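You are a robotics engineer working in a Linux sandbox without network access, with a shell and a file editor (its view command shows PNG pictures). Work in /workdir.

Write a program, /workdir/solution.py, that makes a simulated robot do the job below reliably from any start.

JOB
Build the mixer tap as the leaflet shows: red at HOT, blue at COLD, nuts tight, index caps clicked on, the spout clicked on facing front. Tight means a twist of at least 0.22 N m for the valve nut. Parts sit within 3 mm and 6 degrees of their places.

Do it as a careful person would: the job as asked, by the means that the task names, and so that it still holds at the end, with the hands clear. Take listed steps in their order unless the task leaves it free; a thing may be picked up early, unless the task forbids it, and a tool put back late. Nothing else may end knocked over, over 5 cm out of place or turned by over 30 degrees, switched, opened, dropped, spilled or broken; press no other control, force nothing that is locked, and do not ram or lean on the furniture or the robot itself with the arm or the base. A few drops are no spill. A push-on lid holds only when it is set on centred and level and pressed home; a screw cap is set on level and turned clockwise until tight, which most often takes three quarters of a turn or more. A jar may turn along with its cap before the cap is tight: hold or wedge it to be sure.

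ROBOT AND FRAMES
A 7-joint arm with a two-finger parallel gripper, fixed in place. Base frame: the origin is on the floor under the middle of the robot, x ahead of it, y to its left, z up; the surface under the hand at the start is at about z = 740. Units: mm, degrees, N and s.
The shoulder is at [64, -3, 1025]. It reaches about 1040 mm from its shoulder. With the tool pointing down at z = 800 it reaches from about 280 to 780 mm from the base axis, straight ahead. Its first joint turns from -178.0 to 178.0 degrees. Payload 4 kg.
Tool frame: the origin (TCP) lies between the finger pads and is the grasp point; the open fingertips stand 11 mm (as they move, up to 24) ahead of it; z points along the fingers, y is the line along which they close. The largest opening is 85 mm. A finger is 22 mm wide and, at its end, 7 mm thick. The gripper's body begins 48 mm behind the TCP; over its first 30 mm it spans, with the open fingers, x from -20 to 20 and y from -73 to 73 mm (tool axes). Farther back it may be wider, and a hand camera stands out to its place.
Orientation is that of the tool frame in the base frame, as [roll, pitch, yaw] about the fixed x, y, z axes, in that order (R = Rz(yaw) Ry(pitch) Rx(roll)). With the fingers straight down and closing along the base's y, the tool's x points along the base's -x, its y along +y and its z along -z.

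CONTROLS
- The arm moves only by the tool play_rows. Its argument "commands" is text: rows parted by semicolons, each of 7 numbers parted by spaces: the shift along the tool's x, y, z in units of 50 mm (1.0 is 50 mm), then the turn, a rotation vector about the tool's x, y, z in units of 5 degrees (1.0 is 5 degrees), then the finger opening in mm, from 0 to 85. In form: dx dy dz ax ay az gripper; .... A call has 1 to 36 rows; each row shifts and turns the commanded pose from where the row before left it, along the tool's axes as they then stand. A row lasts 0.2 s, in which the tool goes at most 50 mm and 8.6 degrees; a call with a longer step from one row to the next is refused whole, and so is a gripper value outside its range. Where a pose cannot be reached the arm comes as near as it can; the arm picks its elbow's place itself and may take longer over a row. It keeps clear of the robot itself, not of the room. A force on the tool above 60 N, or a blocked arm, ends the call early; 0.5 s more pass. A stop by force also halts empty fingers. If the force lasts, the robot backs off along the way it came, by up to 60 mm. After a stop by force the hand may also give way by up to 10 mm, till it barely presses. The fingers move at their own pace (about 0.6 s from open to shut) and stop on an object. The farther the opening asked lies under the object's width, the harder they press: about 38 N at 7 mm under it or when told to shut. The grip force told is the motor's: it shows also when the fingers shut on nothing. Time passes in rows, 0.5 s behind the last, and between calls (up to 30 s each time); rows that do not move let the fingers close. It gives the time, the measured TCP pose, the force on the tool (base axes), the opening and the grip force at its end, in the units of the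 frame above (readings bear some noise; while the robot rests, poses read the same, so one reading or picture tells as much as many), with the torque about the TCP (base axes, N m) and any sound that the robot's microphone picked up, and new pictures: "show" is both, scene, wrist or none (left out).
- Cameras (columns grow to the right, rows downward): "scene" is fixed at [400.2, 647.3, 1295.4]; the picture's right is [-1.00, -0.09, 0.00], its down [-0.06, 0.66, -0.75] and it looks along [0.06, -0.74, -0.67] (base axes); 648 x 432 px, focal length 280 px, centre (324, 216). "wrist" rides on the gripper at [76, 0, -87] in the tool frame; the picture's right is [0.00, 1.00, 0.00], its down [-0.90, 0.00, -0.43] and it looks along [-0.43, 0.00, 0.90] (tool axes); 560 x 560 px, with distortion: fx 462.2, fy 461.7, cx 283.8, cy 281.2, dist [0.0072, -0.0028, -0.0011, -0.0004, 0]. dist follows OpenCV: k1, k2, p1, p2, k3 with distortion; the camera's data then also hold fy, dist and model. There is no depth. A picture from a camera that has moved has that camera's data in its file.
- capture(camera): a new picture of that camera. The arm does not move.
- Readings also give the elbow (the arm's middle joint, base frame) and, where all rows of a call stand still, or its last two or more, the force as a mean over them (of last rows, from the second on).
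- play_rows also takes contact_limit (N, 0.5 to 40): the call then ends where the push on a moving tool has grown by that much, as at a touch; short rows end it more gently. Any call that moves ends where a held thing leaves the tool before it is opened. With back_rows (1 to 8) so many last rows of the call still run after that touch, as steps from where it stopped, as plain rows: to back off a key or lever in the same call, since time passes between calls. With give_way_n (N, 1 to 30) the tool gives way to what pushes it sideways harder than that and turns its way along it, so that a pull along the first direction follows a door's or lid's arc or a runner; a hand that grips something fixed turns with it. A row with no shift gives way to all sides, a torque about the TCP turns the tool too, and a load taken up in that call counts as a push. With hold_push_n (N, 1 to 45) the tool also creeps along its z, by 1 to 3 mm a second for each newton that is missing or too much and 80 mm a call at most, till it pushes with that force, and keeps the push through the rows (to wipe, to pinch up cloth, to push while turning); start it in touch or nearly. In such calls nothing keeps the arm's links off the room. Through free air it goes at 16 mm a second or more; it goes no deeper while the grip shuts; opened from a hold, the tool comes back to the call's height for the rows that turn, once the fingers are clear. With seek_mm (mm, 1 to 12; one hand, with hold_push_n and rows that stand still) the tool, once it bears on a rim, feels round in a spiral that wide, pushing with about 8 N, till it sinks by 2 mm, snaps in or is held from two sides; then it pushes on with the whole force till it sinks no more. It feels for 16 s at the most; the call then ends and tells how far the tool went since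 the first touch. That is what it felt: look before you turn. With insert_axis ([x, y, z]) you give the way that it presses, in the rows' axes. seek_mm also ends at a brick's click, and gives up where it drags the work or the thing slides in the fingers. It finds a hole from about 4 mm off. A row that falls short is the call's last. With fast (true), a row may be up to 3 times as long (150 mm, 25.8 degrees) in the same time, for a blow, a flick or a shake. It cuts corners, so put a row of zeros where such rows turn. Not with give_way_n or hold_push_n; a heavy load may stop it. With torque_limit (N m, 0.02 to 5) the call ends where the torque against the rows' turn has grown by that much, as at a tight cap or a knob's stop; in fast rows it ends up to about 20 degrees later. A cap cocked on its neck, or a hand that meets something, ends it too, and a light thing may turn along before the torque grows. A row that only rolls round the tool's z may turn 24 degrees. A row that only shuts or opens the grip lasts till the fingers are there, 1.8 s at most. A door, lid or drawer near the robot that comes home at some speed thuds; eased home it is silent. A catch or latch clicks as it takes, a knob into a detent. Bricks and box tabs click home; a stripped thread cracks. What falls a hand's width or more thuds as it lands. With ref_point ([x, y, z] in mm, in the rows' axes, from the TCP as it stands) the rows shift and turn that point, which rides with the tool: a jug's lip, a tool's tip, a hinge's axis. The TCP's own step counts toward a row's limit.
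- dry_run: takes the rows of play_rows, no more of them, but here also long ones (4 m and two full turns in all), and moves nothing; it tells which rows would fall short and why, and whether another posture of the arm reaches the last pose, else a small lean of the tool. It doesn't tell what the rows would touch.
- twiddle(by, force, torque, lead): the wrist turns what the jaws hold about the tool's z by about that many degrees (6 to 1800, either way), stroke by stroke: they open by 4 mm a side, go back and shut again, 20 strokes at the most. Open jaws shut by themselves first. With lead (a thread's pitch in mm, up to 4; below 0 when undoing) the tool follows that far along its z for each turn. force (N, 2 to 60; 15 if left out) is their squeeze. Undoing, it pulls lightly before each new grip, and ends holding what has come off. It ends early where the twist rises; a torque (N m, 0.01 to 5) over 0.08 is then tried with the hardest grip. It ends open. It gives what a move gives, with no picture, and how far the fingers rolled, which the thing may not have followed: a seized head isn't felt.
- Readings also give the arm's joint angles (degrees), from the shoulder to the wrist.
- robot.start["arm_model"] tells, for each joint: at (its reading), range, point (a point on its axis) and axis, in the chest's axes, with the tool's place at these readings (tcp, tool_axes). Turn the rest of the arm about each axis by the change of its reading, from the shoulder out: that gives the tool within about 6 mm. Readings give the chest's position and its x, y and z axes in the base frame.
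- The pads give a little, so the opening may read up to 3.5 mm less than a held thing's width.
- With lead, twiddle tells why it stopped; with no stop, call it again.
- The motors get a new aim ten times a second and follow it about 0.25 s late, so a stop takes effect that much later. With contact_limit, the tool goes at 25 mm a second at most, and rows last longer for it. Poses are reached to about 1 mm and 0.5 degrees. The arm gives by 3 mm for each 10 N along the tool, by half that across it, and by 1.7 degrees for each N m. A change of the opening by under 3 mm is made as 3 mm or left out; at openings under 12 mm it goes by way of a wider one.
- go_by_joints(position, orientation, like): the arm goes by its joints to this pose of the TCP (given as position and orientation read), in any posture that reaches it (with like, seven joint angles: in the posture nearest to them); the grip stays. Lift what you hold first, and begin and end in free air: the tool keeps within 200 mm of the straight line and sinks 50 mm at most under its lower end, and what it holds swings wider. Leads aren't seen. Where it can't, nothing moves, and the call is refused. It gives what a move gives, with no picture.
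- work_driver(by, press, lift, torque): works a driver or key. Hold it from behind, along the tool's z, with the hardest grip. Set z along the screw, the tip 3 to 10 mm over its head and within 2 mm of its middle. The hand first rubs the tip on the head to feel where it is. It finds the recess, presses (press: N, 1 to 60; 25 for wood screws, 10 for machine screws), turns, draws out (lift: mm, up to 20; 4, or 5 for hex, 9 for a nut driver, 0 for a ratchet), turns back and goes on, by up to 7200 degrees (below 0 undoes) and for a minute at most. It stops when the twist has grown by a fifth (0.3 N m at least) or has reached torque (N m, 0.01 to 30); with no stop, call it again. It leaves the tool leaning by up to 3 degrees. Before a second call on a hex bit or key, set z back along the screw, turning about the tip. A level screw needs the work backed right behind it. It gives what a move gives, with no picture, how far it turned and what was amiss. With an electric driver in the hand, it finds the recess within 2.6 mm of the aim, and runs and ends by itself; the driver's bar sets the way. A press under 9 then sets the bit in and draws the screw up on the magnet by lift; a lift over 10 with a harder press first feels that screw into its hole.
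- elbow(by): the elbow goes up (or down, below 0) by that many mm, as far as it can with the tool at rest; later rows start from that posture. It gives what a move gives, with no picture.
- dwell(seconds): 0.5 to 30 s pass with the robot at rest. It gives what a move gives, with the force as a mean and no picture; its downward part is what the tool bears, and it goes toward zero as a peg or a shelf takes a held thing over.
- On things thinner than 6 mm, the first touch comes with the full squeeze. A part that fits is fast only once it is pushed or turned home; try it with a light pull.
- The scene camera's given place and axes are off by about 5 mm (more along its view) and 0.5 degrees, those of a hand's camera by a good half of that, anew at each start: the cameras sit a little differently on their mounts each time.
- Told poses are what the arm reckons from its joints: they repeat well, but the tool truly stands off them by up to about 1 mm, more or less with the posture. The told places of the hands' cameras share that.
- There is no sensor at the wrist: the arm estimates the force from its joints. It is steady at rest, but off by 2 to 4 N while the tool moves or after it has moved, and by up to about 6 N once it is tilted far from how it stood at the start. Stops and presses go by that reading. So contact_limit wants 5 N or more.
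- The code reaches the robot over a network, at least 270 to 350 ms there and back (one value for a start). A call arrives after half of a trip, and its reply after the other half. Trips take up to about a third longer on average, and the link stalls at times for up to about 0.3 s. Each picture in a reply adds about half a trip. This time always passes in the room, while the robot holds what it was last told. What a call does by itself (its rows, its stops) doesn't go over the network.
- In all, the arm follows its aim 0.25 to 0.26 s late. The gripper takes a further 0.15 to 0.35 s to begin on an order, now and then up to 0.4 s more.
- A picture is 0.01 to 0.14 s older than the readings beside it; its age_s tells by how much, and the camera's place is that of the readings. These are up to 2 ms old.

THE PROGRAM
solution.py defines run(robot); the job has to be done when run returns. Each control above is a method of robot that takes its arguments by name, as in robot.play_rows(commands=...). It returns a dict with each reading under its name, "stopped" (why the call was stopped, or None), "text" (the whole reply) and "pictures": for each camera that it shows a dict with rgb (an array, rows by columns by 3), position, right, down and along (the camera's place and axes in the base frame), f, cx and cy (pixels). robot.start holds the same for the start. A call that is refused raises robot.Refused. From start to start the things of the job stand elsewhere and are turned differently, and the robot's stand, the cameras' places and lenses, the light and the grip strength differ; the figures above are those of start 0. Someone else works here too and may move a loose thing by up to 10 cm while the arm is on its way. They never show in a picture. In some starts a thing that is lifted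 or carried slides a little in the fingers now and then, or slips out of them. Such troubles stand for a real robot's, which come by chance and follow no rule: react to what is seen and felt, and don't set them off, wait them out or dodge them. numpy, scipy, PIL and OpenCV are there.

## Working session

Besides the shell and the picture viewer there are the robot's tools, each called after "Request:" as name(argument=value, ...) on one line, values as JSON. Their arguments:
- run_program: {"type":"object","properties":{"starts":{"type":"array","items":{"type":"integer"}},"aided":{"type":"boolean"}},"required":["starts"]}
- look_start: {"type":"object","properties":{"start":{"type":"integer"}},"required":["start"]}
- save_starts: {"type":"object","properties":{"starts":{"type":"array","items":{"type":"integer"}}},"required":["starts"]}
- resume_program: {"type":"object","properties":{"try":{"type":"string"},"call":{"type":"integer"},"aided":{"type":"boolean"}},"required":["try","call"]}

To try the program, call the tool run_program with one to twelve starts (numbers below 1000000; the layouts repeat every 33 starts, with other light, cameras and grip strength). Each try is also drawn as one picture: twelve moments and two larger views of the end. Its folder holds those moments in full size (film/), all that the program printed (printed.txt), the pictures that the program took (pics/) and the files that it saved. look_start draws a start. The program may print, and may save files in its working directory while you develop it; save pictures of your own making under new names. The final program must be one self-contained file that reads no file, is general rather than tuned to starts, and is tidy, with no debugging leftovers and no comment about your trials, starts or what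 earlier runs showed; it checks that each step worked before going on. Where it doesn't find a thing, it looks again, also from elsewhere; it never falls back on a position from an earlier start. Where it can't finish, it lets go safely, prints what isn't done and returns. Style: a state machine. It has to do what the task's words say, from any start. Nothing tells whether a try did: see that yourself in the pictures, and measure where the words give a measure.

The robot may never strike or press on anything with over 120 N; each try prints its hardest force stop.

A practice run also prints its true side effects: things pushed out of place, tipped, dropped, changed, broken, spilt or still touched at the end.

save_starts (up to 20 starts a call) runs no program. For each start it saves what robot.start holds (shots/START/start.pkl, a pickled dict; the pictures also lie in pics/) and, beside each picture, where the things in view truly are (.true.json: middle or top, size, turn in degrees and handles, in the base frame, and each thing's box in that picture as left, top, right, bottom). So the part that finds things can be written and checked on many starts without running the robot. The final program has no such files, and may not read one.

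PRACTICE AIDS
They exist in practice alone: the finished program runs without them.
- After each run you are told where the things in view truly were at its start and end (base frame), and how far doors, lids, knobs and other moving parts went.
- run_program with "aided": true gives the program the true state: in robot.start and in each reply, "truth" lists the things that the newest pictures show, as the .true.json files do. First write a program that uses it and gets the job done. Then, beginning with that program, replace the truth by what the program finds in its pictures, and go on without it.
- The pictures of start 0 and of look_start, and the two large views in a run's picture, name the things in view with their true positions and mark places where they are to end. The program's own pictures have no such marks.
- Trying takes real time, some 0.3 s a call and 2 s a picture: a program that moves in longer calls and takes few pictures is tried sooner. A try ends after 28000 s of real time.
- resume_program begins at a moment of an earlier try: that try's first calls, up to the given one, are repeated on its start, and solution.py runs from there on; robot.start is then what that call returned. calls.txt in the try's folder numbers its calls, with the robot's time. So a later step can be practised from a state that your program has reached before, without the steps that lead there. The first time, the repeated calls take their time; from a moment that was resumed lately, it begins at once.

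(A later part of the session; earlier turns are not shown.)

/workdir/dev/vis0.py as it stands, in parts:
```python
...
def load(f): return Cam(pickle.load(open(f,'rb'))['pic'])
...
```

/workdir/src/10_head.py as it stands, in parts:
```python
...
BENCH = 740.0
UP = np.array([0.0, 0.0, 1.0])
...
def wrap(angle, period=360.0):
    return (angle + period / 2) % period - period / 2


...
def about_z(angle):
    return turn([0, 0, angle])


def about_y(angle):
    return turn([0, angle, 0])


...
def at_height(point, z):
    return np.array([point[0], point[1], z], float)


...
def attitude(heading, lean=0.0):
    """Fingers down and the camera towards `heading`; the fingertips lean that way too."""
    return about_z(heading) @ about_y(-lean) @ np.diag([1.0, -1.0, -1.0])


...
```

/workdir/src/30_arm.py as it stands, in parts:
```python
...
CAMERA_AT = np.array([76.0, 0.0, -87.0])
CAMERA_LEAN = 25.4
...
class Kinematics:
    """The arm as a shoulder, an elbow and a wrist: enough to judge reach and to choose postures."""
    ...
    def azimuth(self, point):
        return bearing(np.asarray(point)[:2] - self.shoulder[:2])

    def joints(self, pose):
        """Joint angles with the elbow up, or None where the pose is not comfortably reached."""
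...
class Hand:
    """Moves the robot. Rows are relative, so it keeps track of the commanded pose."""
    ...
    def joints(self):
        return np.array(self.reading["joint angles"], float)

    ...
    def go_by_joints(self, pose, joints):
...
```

View /workdir/view/m.png

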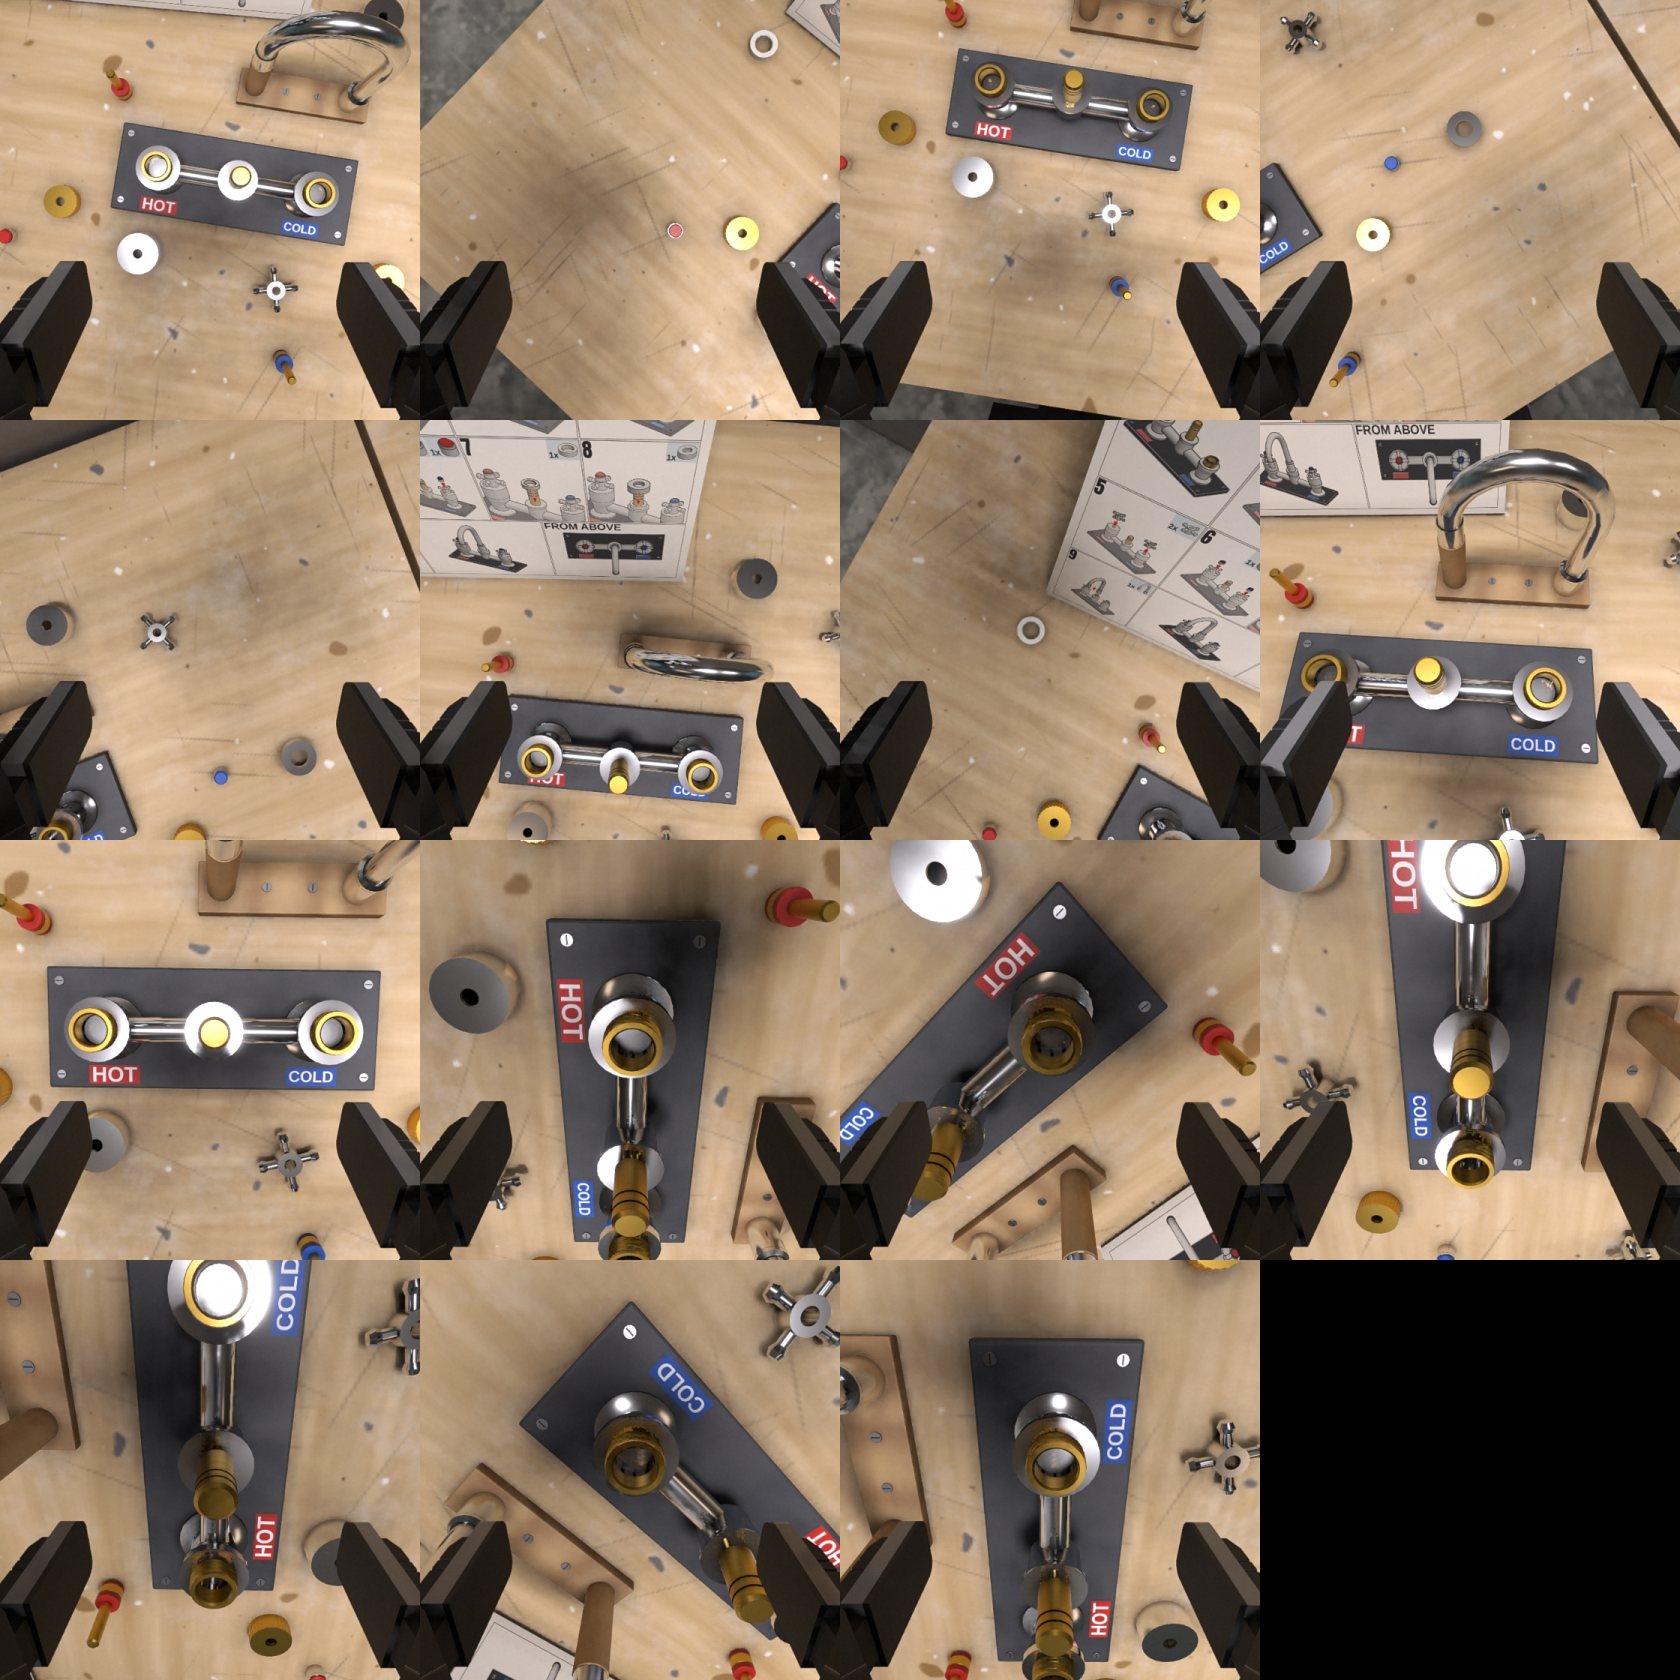

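```bash
cd /workdir; ls shots/3 shots/3/pics; cat > /tmp/a.py <<'E'
import json,glob,numpy as np,pickle
for s in range(33):
    T={}
    for f in glob.glob(f'shots/{s}/pics/*.true.json'):
        j=json.load(open(f))
        L=j if isinstance(j,list) else j.get('things',j)
        for t in L: T[(t['name'],tuple(t['centre']))]=t
    sp=[t for t in T.values() if 'neck' in t['name']]
    st=pickle.load(open(f'shots/{s}/start.pkl','rb'))
    oth=[(t['name'],t['centre'],t['size'],t['yaw'],t['tilt']) for t in T.values() if not any(k in t['name'] for k in('valve','handle','cap','ring','collar','neck'))]
    print(s,len(T),[(t['centre'][:2],t['yaw']) for t in sp],np.round(st['position']),oth)
E
python3 /tmp/a.py; python3 - <<'E'
import pickle
d=pickle.load(open('/workdir/runs/014_start6/data.pkl','rb'))
for s in d['shots']:
    for t in s['truth']:
        if 'leaf' in t['name']: print(t)
E
```

```text
shots/3:
pics
start.pkl

shots/3/pics:
000_scene.json
000_scene.png
000_scene.true.json
000_wrist.json
000_wrist.png
000_wrist.true.json
0 13 [([725.0, 4.0], -180.0)] [ 298.  350. 1063.] []
1 13 [([675.0, -46.0], 180.0)] [ 459.  -24. 1101.] []
2 12 [([725.0, 4.0], 180.0)] [ 460.  -21. 1099.] []
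3 13 [([725.0, -46.0], 180.0)] [ 415.  198. 1078.] []
4 13 [([725.0, 4.0], 180.0)] [ 334.  174. 1139.] []
5 13 [([675.0, 4.0], -180.0)] [ 448. -103. 1079.] []
6 13 [([54.0, -675.0], 90.0)] [ 116. -357. 1104.] []
7 13 [([725.0, -96.0], 180.0)] [ 367.  274. 1120.] []
8 13 [([725.0, -146.0], 180.0)] [ 427.  170. 1125.] []
9 13 [([675.0, 4.0], 180.0)] [ 457.  -74. 1035.] []
10 13 [([675.0, -46.0], 180.0)] [ 431.  161. 1122.] []
11 13 [([725.0, 4.0], 180.0)] [ 477.  238. 1078.] []
12 13 [([675.0, -46.0], 180.0)] [ 439.  -43. 1110.] []
13 12 [([725.0, -296.0], 180.0)] [ 271. -371. 1091.] []
14 13 [([725.0, -146.0], 180.0)] [ 460.  -10. 1056.] []
15 13 [([775.0, -96.0], -180.0)] [ 361.  102. 1140.] []
16 13 [([725.0, 4.0], -180.0)] [ 457.  -66. 1110.] []
17 13 [([725.0, -96.0], 180.0)] [ 460.   24. 1118.] []
18 13 [([725.0, -96.0], -180.0)] [ 453.  -82. 1097.] []
19 13 [([675.0, 4.0], 180.0)] [ 458.   35. 1060.] []
20 12 [([725.0, 104.0], 180.0)] [ 459.  -10. 1076.] []
21 13 [([725.0, 4.0], 180.0)] [ 298.  298. 1131.] []
22 13 [([725.0, -46.0], 180.0)] [ 429.  -40. 1137.] []
23 13 [([725.0, 4.0], 180.0)] [ 400. -317. 1132.] []
24 13 [([725.0, -96.0], 180.0)] [ 448. -105. 1048.] []
25 13 [([775.0, -46.0], -180.0)] [ 335.  315. 1051.] []
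26 13 [([725.0, -146.0], -180.0)] [ 452.  -85. 1060.] []
27 13 [([725.0, -46.0], 180.0)] [ 387. -219. 1140.] []
28 12 [([725.0, 4.0], 180.0)] [ 375.  -24. 1136.] []
29 13 [([725.0, 4.0], 180.0)] [ 456.   82. 1057.] []
30 13 [([725.0, 4.0], 180.0)] [ 392.  328. 1031.] []
31 13 [([725.0, -96.0], -180.0)] [ 432. -155. 1119.] []
32 13 [([4.0, -675.0], 90.0)] [ -42. -374. 1116.] []
{'name': 'leaflet', 'centre': [280.0, -850.0, 873.0], 'size': [420.0, 193.0, 265.0], 'yaw': -176.0, 'tilt': 0, 'foot_top_z': [740.0, 1005.0]}
{'name': 'leaflet', 'centre': [280.0, -850.0, 873.0], 'size': [420.0, 193.0, 265.0], 'yaw': -176.0, 'tilt': 0, 'foot_top_z': [740.0, 1005.0]}
{'name': 'leaflet', 'centre': [280.0, -850.0, 873.0], 'size': [420.0, 193.0, 265.0], 'yaw': -176.0, 'tilt': 0, 'foot_top_z': [740.0, 1005.0]}
{'name': 'leaflet', 'centre': [280.0, -850.0, 873.0], 'size': [420.0, 193.0, 265.0], 'yaw': -176.0, 'tilt': 0, 'foot_top_z': [740.0, 1005.0]}
{'name': 'leaflet', 'centre': [280.0, -850.0, 873.0], 'size': [420.0, 193.0, 265.0], 'yaw': -176.0, 'tilt': 0, 'foot_top_z': [740.0, 1005.0]}
{'name': 'leaflet', 'centre': [280.0, -850.0, 873.0], 'size': [420.0, 193.0, 265.0], 'yaw': -176.0, 'tilt': 0, 'foot_top_z': [740.0, 1005.0]}
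{'name': 'leaflet', 'centre': [280.0, -850.0, 873.0], 'size': [420.0, 193.0, 265.0], 'yaw': -176.0, 'tilt': 0, 'foot_top_z': [740.0, 1005.0]}
{'name': 'leaflet', 'centre': [280.0, -850.0, 873.0], 'size': [420.0, 193.0, 265.0], 'yaw': -176.0, 'tilt': 0, 'foot_top_z': [740.0, 1005.0]}
{'name': 'leaflet', 'centre': [280.0, -850.0, 873.0], 'size': [420.0, 193.0, 265.0], 'yaw': -176.0, 'tilt': 0, 'foot_top_z': [740.0, 1005.0]}
{'name': 'leaflet', 'centre': [280.0, -850.0, 873.0], 'size': [420.0, 193.0, 265.0], 'yaw': -176.0, 'tilt': 0, 'foot_top_z': [740.0, 1005.0]}
```

```bash
cd /workdir; cat > dev/collect.py <<'E'
import pickle,time
def run(robot):
    h=Hand(robot); k=Kinematics(robot.start); shots=[]
    T={}
    for t in robot.start['truth']: T[(t['name'],tuple(t['centre']))]=t
    sp=[t for t in T.values() if 'neck' in t['name']][0]
    yaw=wrap(sp['yaw']-180); F=about_z(yaw); B=at_height(sp['centre'],BENCH)+F@[-125,66,0]
    def go(pose):
        q=k.joints(pose) if pose is not None else None
        if q is None: print('UNREACHABLE',len(shots)); return False
        try: s=h.go_by_joints(pose,q)
        except robot.Refused as e: print('REFUSED',e); return False
        if s: print(s)
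        return True
    def view(target,dist,heading=None,lean0=CAMERA_LEAN):
        for lean in np.arange(lean0,70,3):
            R=attitude(k.azimuth(target) if heading is None else heading,lean)
            along=R@about_y(-CAMERA_LEAN)@UP
            pose=(target-dist*along-R@CAMERA_AT,R)
            if k.joints(pose) is not None: return pose
    def snap(tag):
        r=robot.capture(camera='wrist'); shots.append(dict(tag=tag,pic=r['pictures']['wrist'],pose=h.pose,truth=r['truth'],gap=h.gap,q=h.joints))
        for t in r['truth']: T[(t['name'],tuple(t['centre']))]=t
    az=k.azimuth(h.pose[0])
    go(view(k.shoulder*[1,1,0]+about_z(az)@[520,0,BENCH],450)); snap('first')
    for x,y in ((-130,330),(-130,0),(-130,-330),(150,-330),(150,0),(150,330)):
        if go(view(B+F@[x,y,0],450)): snap('survey')
    go((B+F@[-40,0,340],attitude(yaw,20)))
    for hd,lean,x,y,z in ((0,0,0,0,210),(100,0,0,0,210),(90,0,0,90,160),(0,40,-60,0,190),(-100,0,0,0,210),(-90,0,0,-90,160)):
        if go((B+F@[x,y,z],attitude(yaw+hd,lean))): snap('body')
    go((B+F@[0,-90,240],attitude(yaw-45,0)))
    for hd,lean,x,y,z in ((0,45,20,-66,210),(0,50,125-62,-126,82+52)):
        if go((B+F@[x,y,z],attitude(yaw+hd,lean))): snap('stand')
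    pickle.dump(dict(B=B,yaw=yaw,shots=shots,T=list(T.values())),open('data.pkl','wb'))
E
cat src/10_head.py src/30_arm.py dev/collect.py > solution.py
```

```text
(no output)
```

Request:
run_program(starts=[33,34,35,36,37,38,39,40,41,42,43], aided=true)

```text
start 33: the program ran to its end; ended at 73 s after 32 calls; force stops 0; side effects: none; picture: runs/015_start33/film.png
truly, at the start (base frame, mm): red valve middle [458.0, 119.0, 771.0], turned -128.0 degrees; valve shroud middle [424.0, 226.0, 753.0], turned 11.0 degrees; cross handle middle [429.0, 372.0, 750.0], turned 91.0 degrees; blue valve middle [471.0, -58.0, 771.0], turned -66.0 degrees; valve shroud middle [702.0, -152.0, 753.0], turned 119.0 degrees; cross handle middle [531.0, -302.0, 750.0], turned -68.0 degrees; bearing ring middle [502.0, 372.0, 744.0], turned 25.0 degrees; spout collar middle [677.0, -292.0, 747.0], turned 158.0 degrees; valve nut middle [706.0, 217.0, 748.0], turned -81.0 degrees; valve nut middle [625.0, -183.0, 748.0], turned -113.0 degrees; blue index cap middle [534.0, -125.0, 747.0], turned -47.0 degrees; swan neck spout middle [725.0, 4.0, 838.0], turned -180.0 degrees
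truly, at the end (base frame, mm): red valve middle [458.0, 119.0, 771.0], turned -128.0 degrees; valve shroud middle [424.0, 226.0, 753.0], turned 11.0 degrees; cross handle middle [429.0, 372.0, 750.0], turned 91.0 degrees; blue valve middle [471.0, -58.0, 771.0], turned -66.0 degrees; valve shroud middle [702.0, -152.0, 753.0], turned 119.0 degrees; cross handle middle [531.0, -302.0, 750.0], turned -68.0 degrees; bearing ring middle [502.0, 372.0, 744.0], turned 25.0 degrees; spout collar middle [677.0, -292.0, 747.0], turned 158.0 degrees; valve nut middle [625.0, -183.0, 748.0], turned -113.0 degrees; blue index cap middle [534.0, -125.0, 747.0], turned -47.0 degrees; swan neck spout middle [725.0, 4.0, 838.0], turned -180.0 degrees; leaflet middle [880.0, 187.0, 873.0], turned -93.0 degrees

start 34: the program ran to its end; ended at 68 s after 30 calls; force stops 0; side effects: none; picture: runs/015_start34/film.png
truly, at the start (base frame, mm): red valve middle [698.0, 138.0, 771.0], turned 172.0 degrees; valve shroud middle [591.0, 397.0, 753.0], turned 133.0 degrees; cross handle middle [458.0, 226.0, 750.0], turned -1.0 degrees; blue valve middle [388.0, -235.0, 771.0], turned 62.0 degrees; valve shroud middle [405.0, 38.0, 753.0], turned -45.0 degrees; cross handle middle [793.0, -145.0, 750.0], turned -162.0 degrees; bearing ring middle [679.0, 302.0, 744.0], turned -103.0 degrees; spout collar middle [571.0, -317.0, 747.0], turned -82.0 degrees; valve nut middle [534.0, 228.0, 748.0], turned -67.0 degrees; red index cap middle [394.0, 218.0, 747.0], turned -73.0 degrees; valve nut middle [549.0, -179.0, 748.0], turned -113.0 degrees; blue index cap middle [473.0, -167.0, 747.0], turned 98.0 degrees; swan neck spout middle [675.0, -46.0,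 838.0], turned 180.0 degrees
truly, at the end (base frame, mm): red valve middle [698.0, 138.0, 771.0], turned 172.0 degrees; valve shroud middle [591.0, 397.0, 753.0], turned 133.0 degrees; cross handle middle [458.0, 226.0, 750.0], turned -1.0 degrees; blue valve middle [388.0, -235.0, 771.0], turned 62.0 degrees; valve shroud middle [405.0, 38.0, 753.0], turned -45.0 degrees; cross handle middle [793.0, -145.0, 750.0], turned -162.0 degrees; bearing ring middle [679.0, 302.0, 744.0], turned -103.0 degrees; spout collar middle [571.0, -317.0, 747.0], turned -82.0 degrees; valve nut middle [534.0, 228.0, 748.0], turned -67.0 degrees; red index cap middle [394.0, 218.0, 747.0], turned -73.0 degrees; valve nut middle [549.0, -179.0, 748.0], turned -113.0 degrees; blue index cap middle [473.0, -167.0, 747.0], turned 98.0 degrees; swan neck spout middle [675.0, -46.0, 838.0], turned 180.0 degrees; leaflet middle [841.0, 220.0, 873.0], turned -91.0 degrees
UNREACHABLE 10

start 35: the program ran to its end; ended at 71 s after 32 calls; force stops 0; side effects: none; picture: runs/015_start35/film.png
truly, at the start (base frame, mm): red valve middle [666.0, 354.0, 771.0], turned -31.0 degrees; valve shroud middle [467.0, 164.0, 753.0], turned -107.0 degrees; cross handle middle [413.0, 317.0, 750.0], turned 21.0 degrees; blue valve middle [638.0, -352.0, 771.0], turned -37.0 degrees; valve shroud middle [726.0, -132.0, 753.0], turned -139.0 degrees; cross handle middle [506.0, -126.0, 750.0], turned 120.0 degrees; bearing ring middle [546.0, 258.0, 744.0], turned 114.0 degrees; spout collar middle [503.0, -260.0, 747.0], turned 103.0 degrees; valve nut middle [692.0, 287.0, 748.0], turned -83.0 degrees; red index cap middle [536.0, 349.0, 747.0], turned -137.0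 degrees; valve nut middle [652.0, -130.0, 748.0], turned -84.0 degrees; blue index cap middle [575.0, -217.0, 747.0], turned -63.0 degrees; swan neck spout middle [725.0, 4.0, 838.0], turned 180.0 degrees
truly, at the end (base frame, mm): red valve middle [666.0, 354.0, 771.0], turned -31.0 degrees; valve shroud middle [467.0, 164.0, 753.0], turned -107.0 degrees; cross handle middle [413.0, 317.0, 750.0], turned 21.0 degrees; valve shroud middle [726.0, -132.0, 753.0], turned -139.0 degrees; cross handle middle [506.0, -126.0, 750.0], turned 120.0 degrees; bearing ring middle [546.0, 258.0, 744.0], turned 114.0 degrees; spout collar middle [503.0, -260.0, 747.0], turned 103.0 degrees; valve nut middle [692.0, 287.0, 748.0], turned -83.0 degrees; red index cap middle [536.0, 349.0, 747.0], turned -137.0 degrees; valve nut middle [652.0, -130.0, 748.0], turned -84.0 degrees; blue index cap middle [575.0, -217.0, 747.0], turned -63.0 degrees; swan neck spout middle [725.0, 4.0, 838.0], turned 180.0 degrees; leaflet middle [880.0, 316.0, 873.0], turned -93.0 degrees

start 36: the program ran to its end; ended at 71 s after 32 calls; force stops 0; side effects: none; picture: runs/015_start36/film.png
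truly, at the start (base frame, mm): red valve middle [725.0, 232.0, 771.0], turned -68.0 degrees; valve shroud middle [686.0, 91.0, 753.0], turned 38.0 degrees; cross handle middle [436.0, 100.0, 750.0], turned 149.0 degrees; blue valve middle [738.0, -179.0, 771.0], turned 77.0 degrees; valve shroud middle [421.0, 10.0, 753.0], turned 159.0 degrees; cross handle middle [629.0, -274.0, 750.0], turned 68.0 degrees; bearing ring middle [493.0, 359.0, 744.0], turned -134.0 degrees; spout collar middle [729.0, -341.0, 747.0], turned -12.0 degrees; valve nut middle [554.0, 223.0, 748.0], turned -93.0 degrees; red index cap middle [607.0, 238.0, 747.0], turned -113.0 degrees; valve nut middle [556.0, -185.0, 748.0], turned -79.0 degrees; blue index cap middle [663.0, -195.0, 747.0], turned 99.0 degrees; swan neck spout middle [725.0, -46.0, 838.0], turned 180.0 degrees
truly, at the end (base frame, mm): red valve middle [725.0, 232.0, 771.0], turned -68.0 degrees; cross handle middle [436.0, 100.0, 750.0], turned 149.0 degrees; blue valve middle [738.0, -179.0, 771.0], turned 77.0 degrees; valve shroud middle [421.0, 10.0, 753.0], turned 159.0 degrees; cross handle middle [629.0, -274.0, 750.0], turned 68.0 degrees; bearing ring middle [493.0, 359.0, 744.0], turned -134.0 degrees; spout collar middle [729.0, -341.0, 747.0], turned -12.0 degrees; valve nut middle [556.0, -185.0, 748.0], turned -79.0 degrees; blue index cap middle [663.0, -195.0, 747.0], turned 99.0 degrees; swan neck spout middle [725.0, -46.0, 838.0], turned 180.0 degrees; leaflet middle [919.0, 92.0, 873.0], turned -90.0 degrees

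start 37: the program ran to its end; ended at 72 s after 32 calls; force stops 0; side effects: none; picture: runs/015_start37/film.png
truly, at the start (base frame, mm): red valve middle [526.0, 232.0, 771.0], turned 165.0 degrees; valve shroud middle [600.0, 427.0, 753.0], turned -100.0 degrees; cross handle middle [731.0, 262.0, 750.0], turned 169.0 degrees; blue valve middle [868.0, -263.0, 771.0], turned 139.0 degrees; valve shroud middle [729.0, 152.0, 753.0], turned 140.0 degrees; cross handle middle [576.0, -289.0, 750.0], turned -163.0 degrees; bearing ring middle [815.0, 429.0, 744.0], turned 68.0 degrees; spout collar middle [472.0, -154.0, 747.0], turned -139.0 degrees; valve nut middle [620.0, 277.0, 748.0], turned -22.0 degrees; red index cap middle [659.0, 361.0, 747.0], turned -116.0 degrees; valve nut middle [598.0, -167.0, 748.0], turned -99.0 degrees; blue index cap middle [474.0, -76.0, 747.0], turned 113.0 degrees; swan neck spout middle [725.0, 4.0, 838.0], turned 180.0 degrees
truly, at the end (base frame, mm): red valve middle [526.0, 232.0, 771.0], turned 165.0 degrees; valve shroud middle [600.0, 427.0, 753.0], turned -100.0 degrees; cross handle middle [731.0, 262.0, 750.0], turned 169.0 degrees; blue valve middle [868.0, -263.0, 771.0], turned 139.0 degrees; valve shroud middle [729.0, 152.0, 753.0], turned 140.0 degrees; cross handle middle [576.0, -289.0, 750.0], turned -163.0 degrees; bearing ring middle [815.0, 429.0, 744.0], turned 68.0 degrees; spout collar middle [472.0, -154.0, 747.0], turned -139.0 degrees; valve nut middle [620.0, 277.0, 748.0], turned -22.0 degrees; red index cap middle [659.0, 361.0, 747.0], turned -116.0 degrees; valve nut middle [598.0, -167.0, 748.0], turned -99.0 degrees; swan neck spout middle [725.0, 4.0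, 838.0], turned 180.0 degrees; leaflet middle [907.0, 153.0, 873.0], turned -96.0 degrees

start 38: the program ran to its end; ended at 67 s after 30 calls; force stops 0; side effects: none; picture: runs/015_start38/film.png
truly, at the start (base frame, mm): red valve middle [669.0, 129.0, 771.0], turned 26.0 degrees; valve shroud middle [391.0, 164.0, 753.0], turned 116.0 degrees; cross handle middle [666.0, 214.0, 750.0], turned -40.0 degrees; blue valve middle [719.0, -147.0, 771.0], turned -179.0 degrees; valve shroud middle [411.0, 6.0, 753.0], turned 123.0 degrees; cross handle middle [530.0, -270.0, 750.0], turned 159.0 degrees; bearing ring middle [666.0, 311.0, 744.0], turned 179.0 degrees; spout collar middle [638.0, -185.0, 747.0], turned 107.0 degrees; valve nut middle [578.0, 304.0, 748.0], turned -55.0 degrees; red index cap middle [475.0, 356.0, 747.0], turned -120.0 degrees; valve nut middle [450.0, -122.0, 748.0], turned -59.0 degrees; blue index cap middle [552.0, -143.0, 747.0], turned -81.0 degrees; swan neck spout middle [675.0, 4.0, 838.0], turned -180.0 degrees
truly, at the end (base frame, mm): valve shroud middle [391.0, 164.0, 753.0], turned 116.0 degrees; blue valve middle [719.0, -147.0, 771.0], turned -179.0 degrees; valve shroud middle [411.0, 6.0, 753.0], turned 123.0 degrees; cross handle middle [530.0, -270.0, 750.0], turned 159.0 degrees; spout collar middle [638.0, -185.0, 747.0], turned 107.0 degrees; valve nut middle [450.0, -122.0, 748.0], turned -59.0 degrees; blue index cap middle [552.0, -143.0, 747.0], turned -81.0 degrees; swan neck spout middle [675.0, 4.0, 838.0], turned -180.0 degrees; leaflet middle [849.0, 256.0, 873.0], turned -94.0 degrees
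UNREACHABLE 10

start 39: the program ran to its end; ended at 72 s after 32 calls; force stops 0; side effects: none; picture: runs/015_start39/film.png
truly, at the start (base frame, mm): red valve middle [279.0, -645.0, 771.0], turned -46.0 degrees; valve shroud middle [223.0, -446.0, 753.0], turned 120.0 degrees; cross handle middle [48.0, -428.0, 750.0], turned 14.0 degrees; blue valve middle [24.0, -339.0, 771.0], turned 94.0 degrees; valve shroud middle [-25.0, -779.0, 753.0], turned 53.0 degrees; cross handle middle [-146.0, -723.0, 750.0], turned -157.0 degrees; bearing ring middle [474.0, -688.0, 744.0], turned 171.0 degrees; spout collar middle [-255.0, -513.0, 747.0], turned -58.0 degrees; valve nut middle [331.0, -493.0, 748.0], turned 5.0 degrees; red index cap middle [393.0, -438.0, 747.0], turned 117.0 degrees; valve nut middle [-88.0, -460.0, 748.0], turned -163.0 degrees; blue index cap middle [-155.0, -525.0, 747.0], turned 160.0 degrees; swan neck spout middle [54.0, -675.0, 838.0], turned 90.0 degrees
truly, at the end (base frame, mm): red valve middle [279.0, -645.0, 771.0], turned -46.0 degrees; valve shroud middle [223.0, -446.0, 753.0], turned 120.0 degrees; cross handle middle [48.0, -428.0, 750.0], turned 14.0 degrees; blue valve middle [24.0, -339.0, 771.0], turned 94.0 degrees; valve shroud middle [-25.0, -779.0, 753.0], turned 53.0 degrees; cross handle middle [-146.0, -723.0, 750.0], turned -157.0 degrees; bearing ring middle [474.0, -688.0, 744.0], turned 171.0 degrees; valve nut middle [331.0, -493.0, 748.0], turned 5.0 degrees; red index cap middle [393.0, -438.0, 747.0], turned 117.0 degrees; valve nut middle [-88.0, -460.0, 748.0], turned -163.0 degrees; swan neck spout middle [54.0, -675.0, 838.0], turned 90.0 degrees; leaflet middle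 [280.0, -850.0, 873.0], turned -176.0 degrees

start 40: the program ran to its end; ended at 70 s after 32 calls; force stops 0; side effects: none; picture: runs/015_start40/film.png
truly, at the start (base frame, mm): red valve middle [450.0, -84.0, 771.0], turned -33.0 degrees; valve shroud middle [722.0, 217.0, 753.0], turned -84.0 degrees; cross handle middle [579.0, 370.0, 750.0], turned 121.0 degrees; blue valve middle [562.0, 165.0, 771.0], turned -108.0 degrees; valve shroud middle [492.0, -172.0, 753.0], turned 39.0 degrees; cross handle middle [331.0, -188.0, 750.0], turned 94.0 degrees; bearing ring middle [484.0, 260.0, 744.0], turned 33.0 degrees; spout collar middle [755.0, -359.0, 747.0], turned 137.0 degrees; valve nut middle [636.0, 169.0, 748.0], turned 13.0 degrees; red index cap middle [457.0, 100.0, 747.0], turned -164.0 degrees; valve nut middle [636.0, -246.0, 748.0], turned 178.0 degrees; blue index cap middle [567.0, -323.0, 747.0], turned -91.0 degrees; swan neck spout middle [725.0, -96.0, 838.0], turned 180.0 degrees
truly, at the end (base frame, mm): red valve middle [450.0, -84.0, 771.0], turned -33.0 degrees; valve shroud middle [722.0, 217.0, 753.0], turned -84.0 degrees; cross handle middle [579.0, 370.0, 750.0], turned 121.0 degrees; blue valve middle [562.0, 165.0, 771.0], turned -108.0 degrees; valve shroud middle [492.0, -172.0, 753.0], turned 39.0 degrees; cross handle middle [331.0, -188.0, 750.0], turned 94.0 degrees; bearing ring middle [484.0, 260.0, 744.0], turned 33.0 degrees; valve nut middle [636.0, 169.0, 748.0], turned 13.0 degrees; red index cap middle [457.0, 100.0, 747.0], turned -164.0 degrees; valve nut middle [636.0, -246.0, 748.0], turned 178.0 degrees; swan neck spout middle [725.0, -96.0, 838.0], turned 180.0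 degrees; leaflet middle [901.0, 167.0, 873.0], turned -88.0 degrees

start 41: the program ran to its end; ended at 72 s after 32 calls; force stops 0; side effects: none; picture: runs/015_start41/film.png
truly, at the start (base frame, mm): red valve middle [547.0, 104.0, 771.0], turned 72.0 degrees; valve shroud middle [497.0, 296.0, 753.0], turned 103.0 degrees; cross handle middle [697.0, 39.0, 750.0], turned -146.0 degrees; blue valve middle [454.0, -14.0, 771.0], turned 169.0 degrees; valve shroud middle [471.0, -199.0, 753.0], turned 99.0 degrees; cross handle middle [560.0, -407.0, 750.0], turned 136.0 degrees; bearing ring middle [703.0, -43.0, 744.0], turned -118.0 degrees; spout collar middle [348.0, -214.0, 747.0], turned -110.0 degrees; valve nut middle [635.0, 128.0, 748.0], turned 37.0 degrees; red index cap middle [612.0, 229.0, 747.0], turned -106.0 degrees; valve nut middle [661.0, -303.0, 748.0], turned -64.0 degrees; blue index cap middle [446.0, -311.0, 747.0], turned -106.0 degrees; swan neck spout middle [725.0, -146.0, 838.0], turned 180.0 degrees
truly, at the end (base frame, mm): red valve middle [547.0, 104.0, 771.0], turned 72.0 degrees; valve shroud middle [497.0, 296.0, 753.0], turned 103.0 degrees; cross handle middle [697.0, 39.0, 750.0], turned -146.0 degrees; blue valve middle [454.0, -14.0, 771.0], turned 169.0 degrees; valve shroud middle [471.0, -199.0, 753.0], turned 99.0 degrees; cross handle middle [560.0, -407.0, 750.0], turned 136.0 degrees; bearing ring middle [703.0, -43.0, 744.0], turned -118.0 degrees; spout collar middle [348.0, -214.0, 747.0], turned -110.0 degrees; valve nut middle [635.0, 128.0, 748.0], turned 37.0 degrees; red index cap middle [612.0, 229.0, 747.0], turned -106.0 degrees; valve nut middle [661.0, -303.0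, 748.0], turned -64.0 degrees; blue index cap middle [446.0, -311.0, 747.0], turned -106.0 degrees; swan neck spout middle [725.0, -146.0, 838.0], turned 180.0 degrees; leaflet middle [881.0, 167.0, 873.0], turned -94.0 degrees

start 42: the program ran to its end; ended at 66 s after 30 calls; force stops 0; side effects: none; picture: runs/015_start42/film.png
truly, at the start (base frame, mm): red valve middle [380.0, 409.0, 771.0], turned 80.0 degrees; valve shroud middle [592.0, 426.0, 753.0], turned 84.0 degrees; cross handle middle [414.0, 323.0, 750.0], turned 45.0 degrees; blue valve middle [456.0, -24.0, 771.0], turned -45.0 degrees; valve shroud middle [417.0, 72.0, 753.0], turned -1.0 degrees; cross handle middle [665.0, -205.0, 750.0], turned 12.0 degrees; bearing ring middle [666.0, 208.0, 744.0], turned 86.0 degrees; spout collar middle [776.0, -155.0, 747.0], turned -91.0 degrees; valve nut middle [591.0, 295.0, 748.0], turned -108.0 degrees; red index cap middle [368.0, 190.0, 747.0], turned -74.0 degrees; valve nut middle [599.0, -134.0, 748.0], turned -92.0 degrees; blue index cap middle [401.0, -89.0, 747.0], turned -70.0 degrees; swan neck spout middle [675.0, 4.0, 838.0], turned -180.0 degrees
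truly, at the end (base frame, mm): red valve middle [380.0, 409.0, 771.0], turned 80.0 degrees; cross handle middle [414.0, 323.0, 750.0], turned 45.0 degrees; blue valve middle [456.0, -24.0, 771.0], turned -45.0 degrees; valve shroud middle [417.0, 72.0, 753.0], turned -1.0 degrees; cross handle middle [665.0, -205.0, 750.0], turned 12.0 degrees; spout collar middle [776.0, -155.0, 747.0], turned -91.0 degrees; valve nut middle [591.0, 295.0, 748.0], turned -108.0 degrees; red index cap middle [368.0, 190.0, 747.0], turned -74.0 degrees; valve nut middle [599.0, -134.0, 748.0], turned -92.0 degrees; blue index cap middle [401.0, -89.0, 747.0], turned -70.0 degrees; swan neck spout middle [675.0, 4.0, 838.0], turned -180.0 degrees; leaflet middle [822.0, 272.0, 873.0], turned -89.0 degrees
UNREACHABLE 10

start 43: the program ran to its end; ended at 70 s after 30 calls; force stops 0; side effects: none; picture: runs/015_start43/film.png
truly, at the start (base frame, mm): red valve middle [678.0, -173.0, 771.0], turned -65.0 degrees; valve shroud middle [443.0, 212.0, 753.0], turned 152.0 degrees; cross handle middle [373.0, 85.0, 750.0], turned 49.0 degrees; blue valve middle [359.0, -42.0, 771.0], turned 120.0 degrees; valve shroud middle [753.0, -340.0, 753.0], turned -156.0 degrees; cross handle middle [651.0, -287.0, 750.0], turned -48.0 degrees; bearing ring middle [604.0, 342.0, 744.0], turned 175.0 degrees; spout collar middle [418.0, -342.0, 747.0], turned 129.0 degrees; valve nut middle [575.0, 234.0, 748.0], turned -165.0 degrees; red index cap middle [501.0, 317.0, 747.0], turned -2.0 degrees; valve nut middle [477.0, -185.0, 748.0], turned -111.0 degrees; blue index cap middle [392.0, -133.0, 747.0], turned -79.0 degrees; swan neck spout middle [675.0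, -46.0, 838.0], turned 180.0 degrees
truly, at the end (base frame, mm): red valve middle [678.0, -173.0, 771.0], turned -65.0 degrees; cross handle middle [373.0, 85.0, 750.0], turned 49.0 degrees; blue valve middle [359.0, -42.0, 771.0], turned 120.0 degrees; valve shroud middle [753.0, -340.0, 753.0], turned -156.0 degrees; cross handle middle [651.0, -287.0, 750.0], turned -48.0 degrees; bearing ring middle [604.0, 342.0, 744.0], turned 175.0 degrees; spout collar middle [418.0, -342.0, 747.0], turned 129.0 degrees; valve nut middle [477.0, -185.0, 748.0], turned -111.0 degrees; blue index cap middle [392.0, -133.0, 747.0], turned -79.0 degrees; swan neck spout middle [675.0, -46.0, 838.0], turned 180.0 degrees; leaflet middle [759.0, 271.0, 873.0], turned -92.0 degrees
UNREACHABLE 10
```

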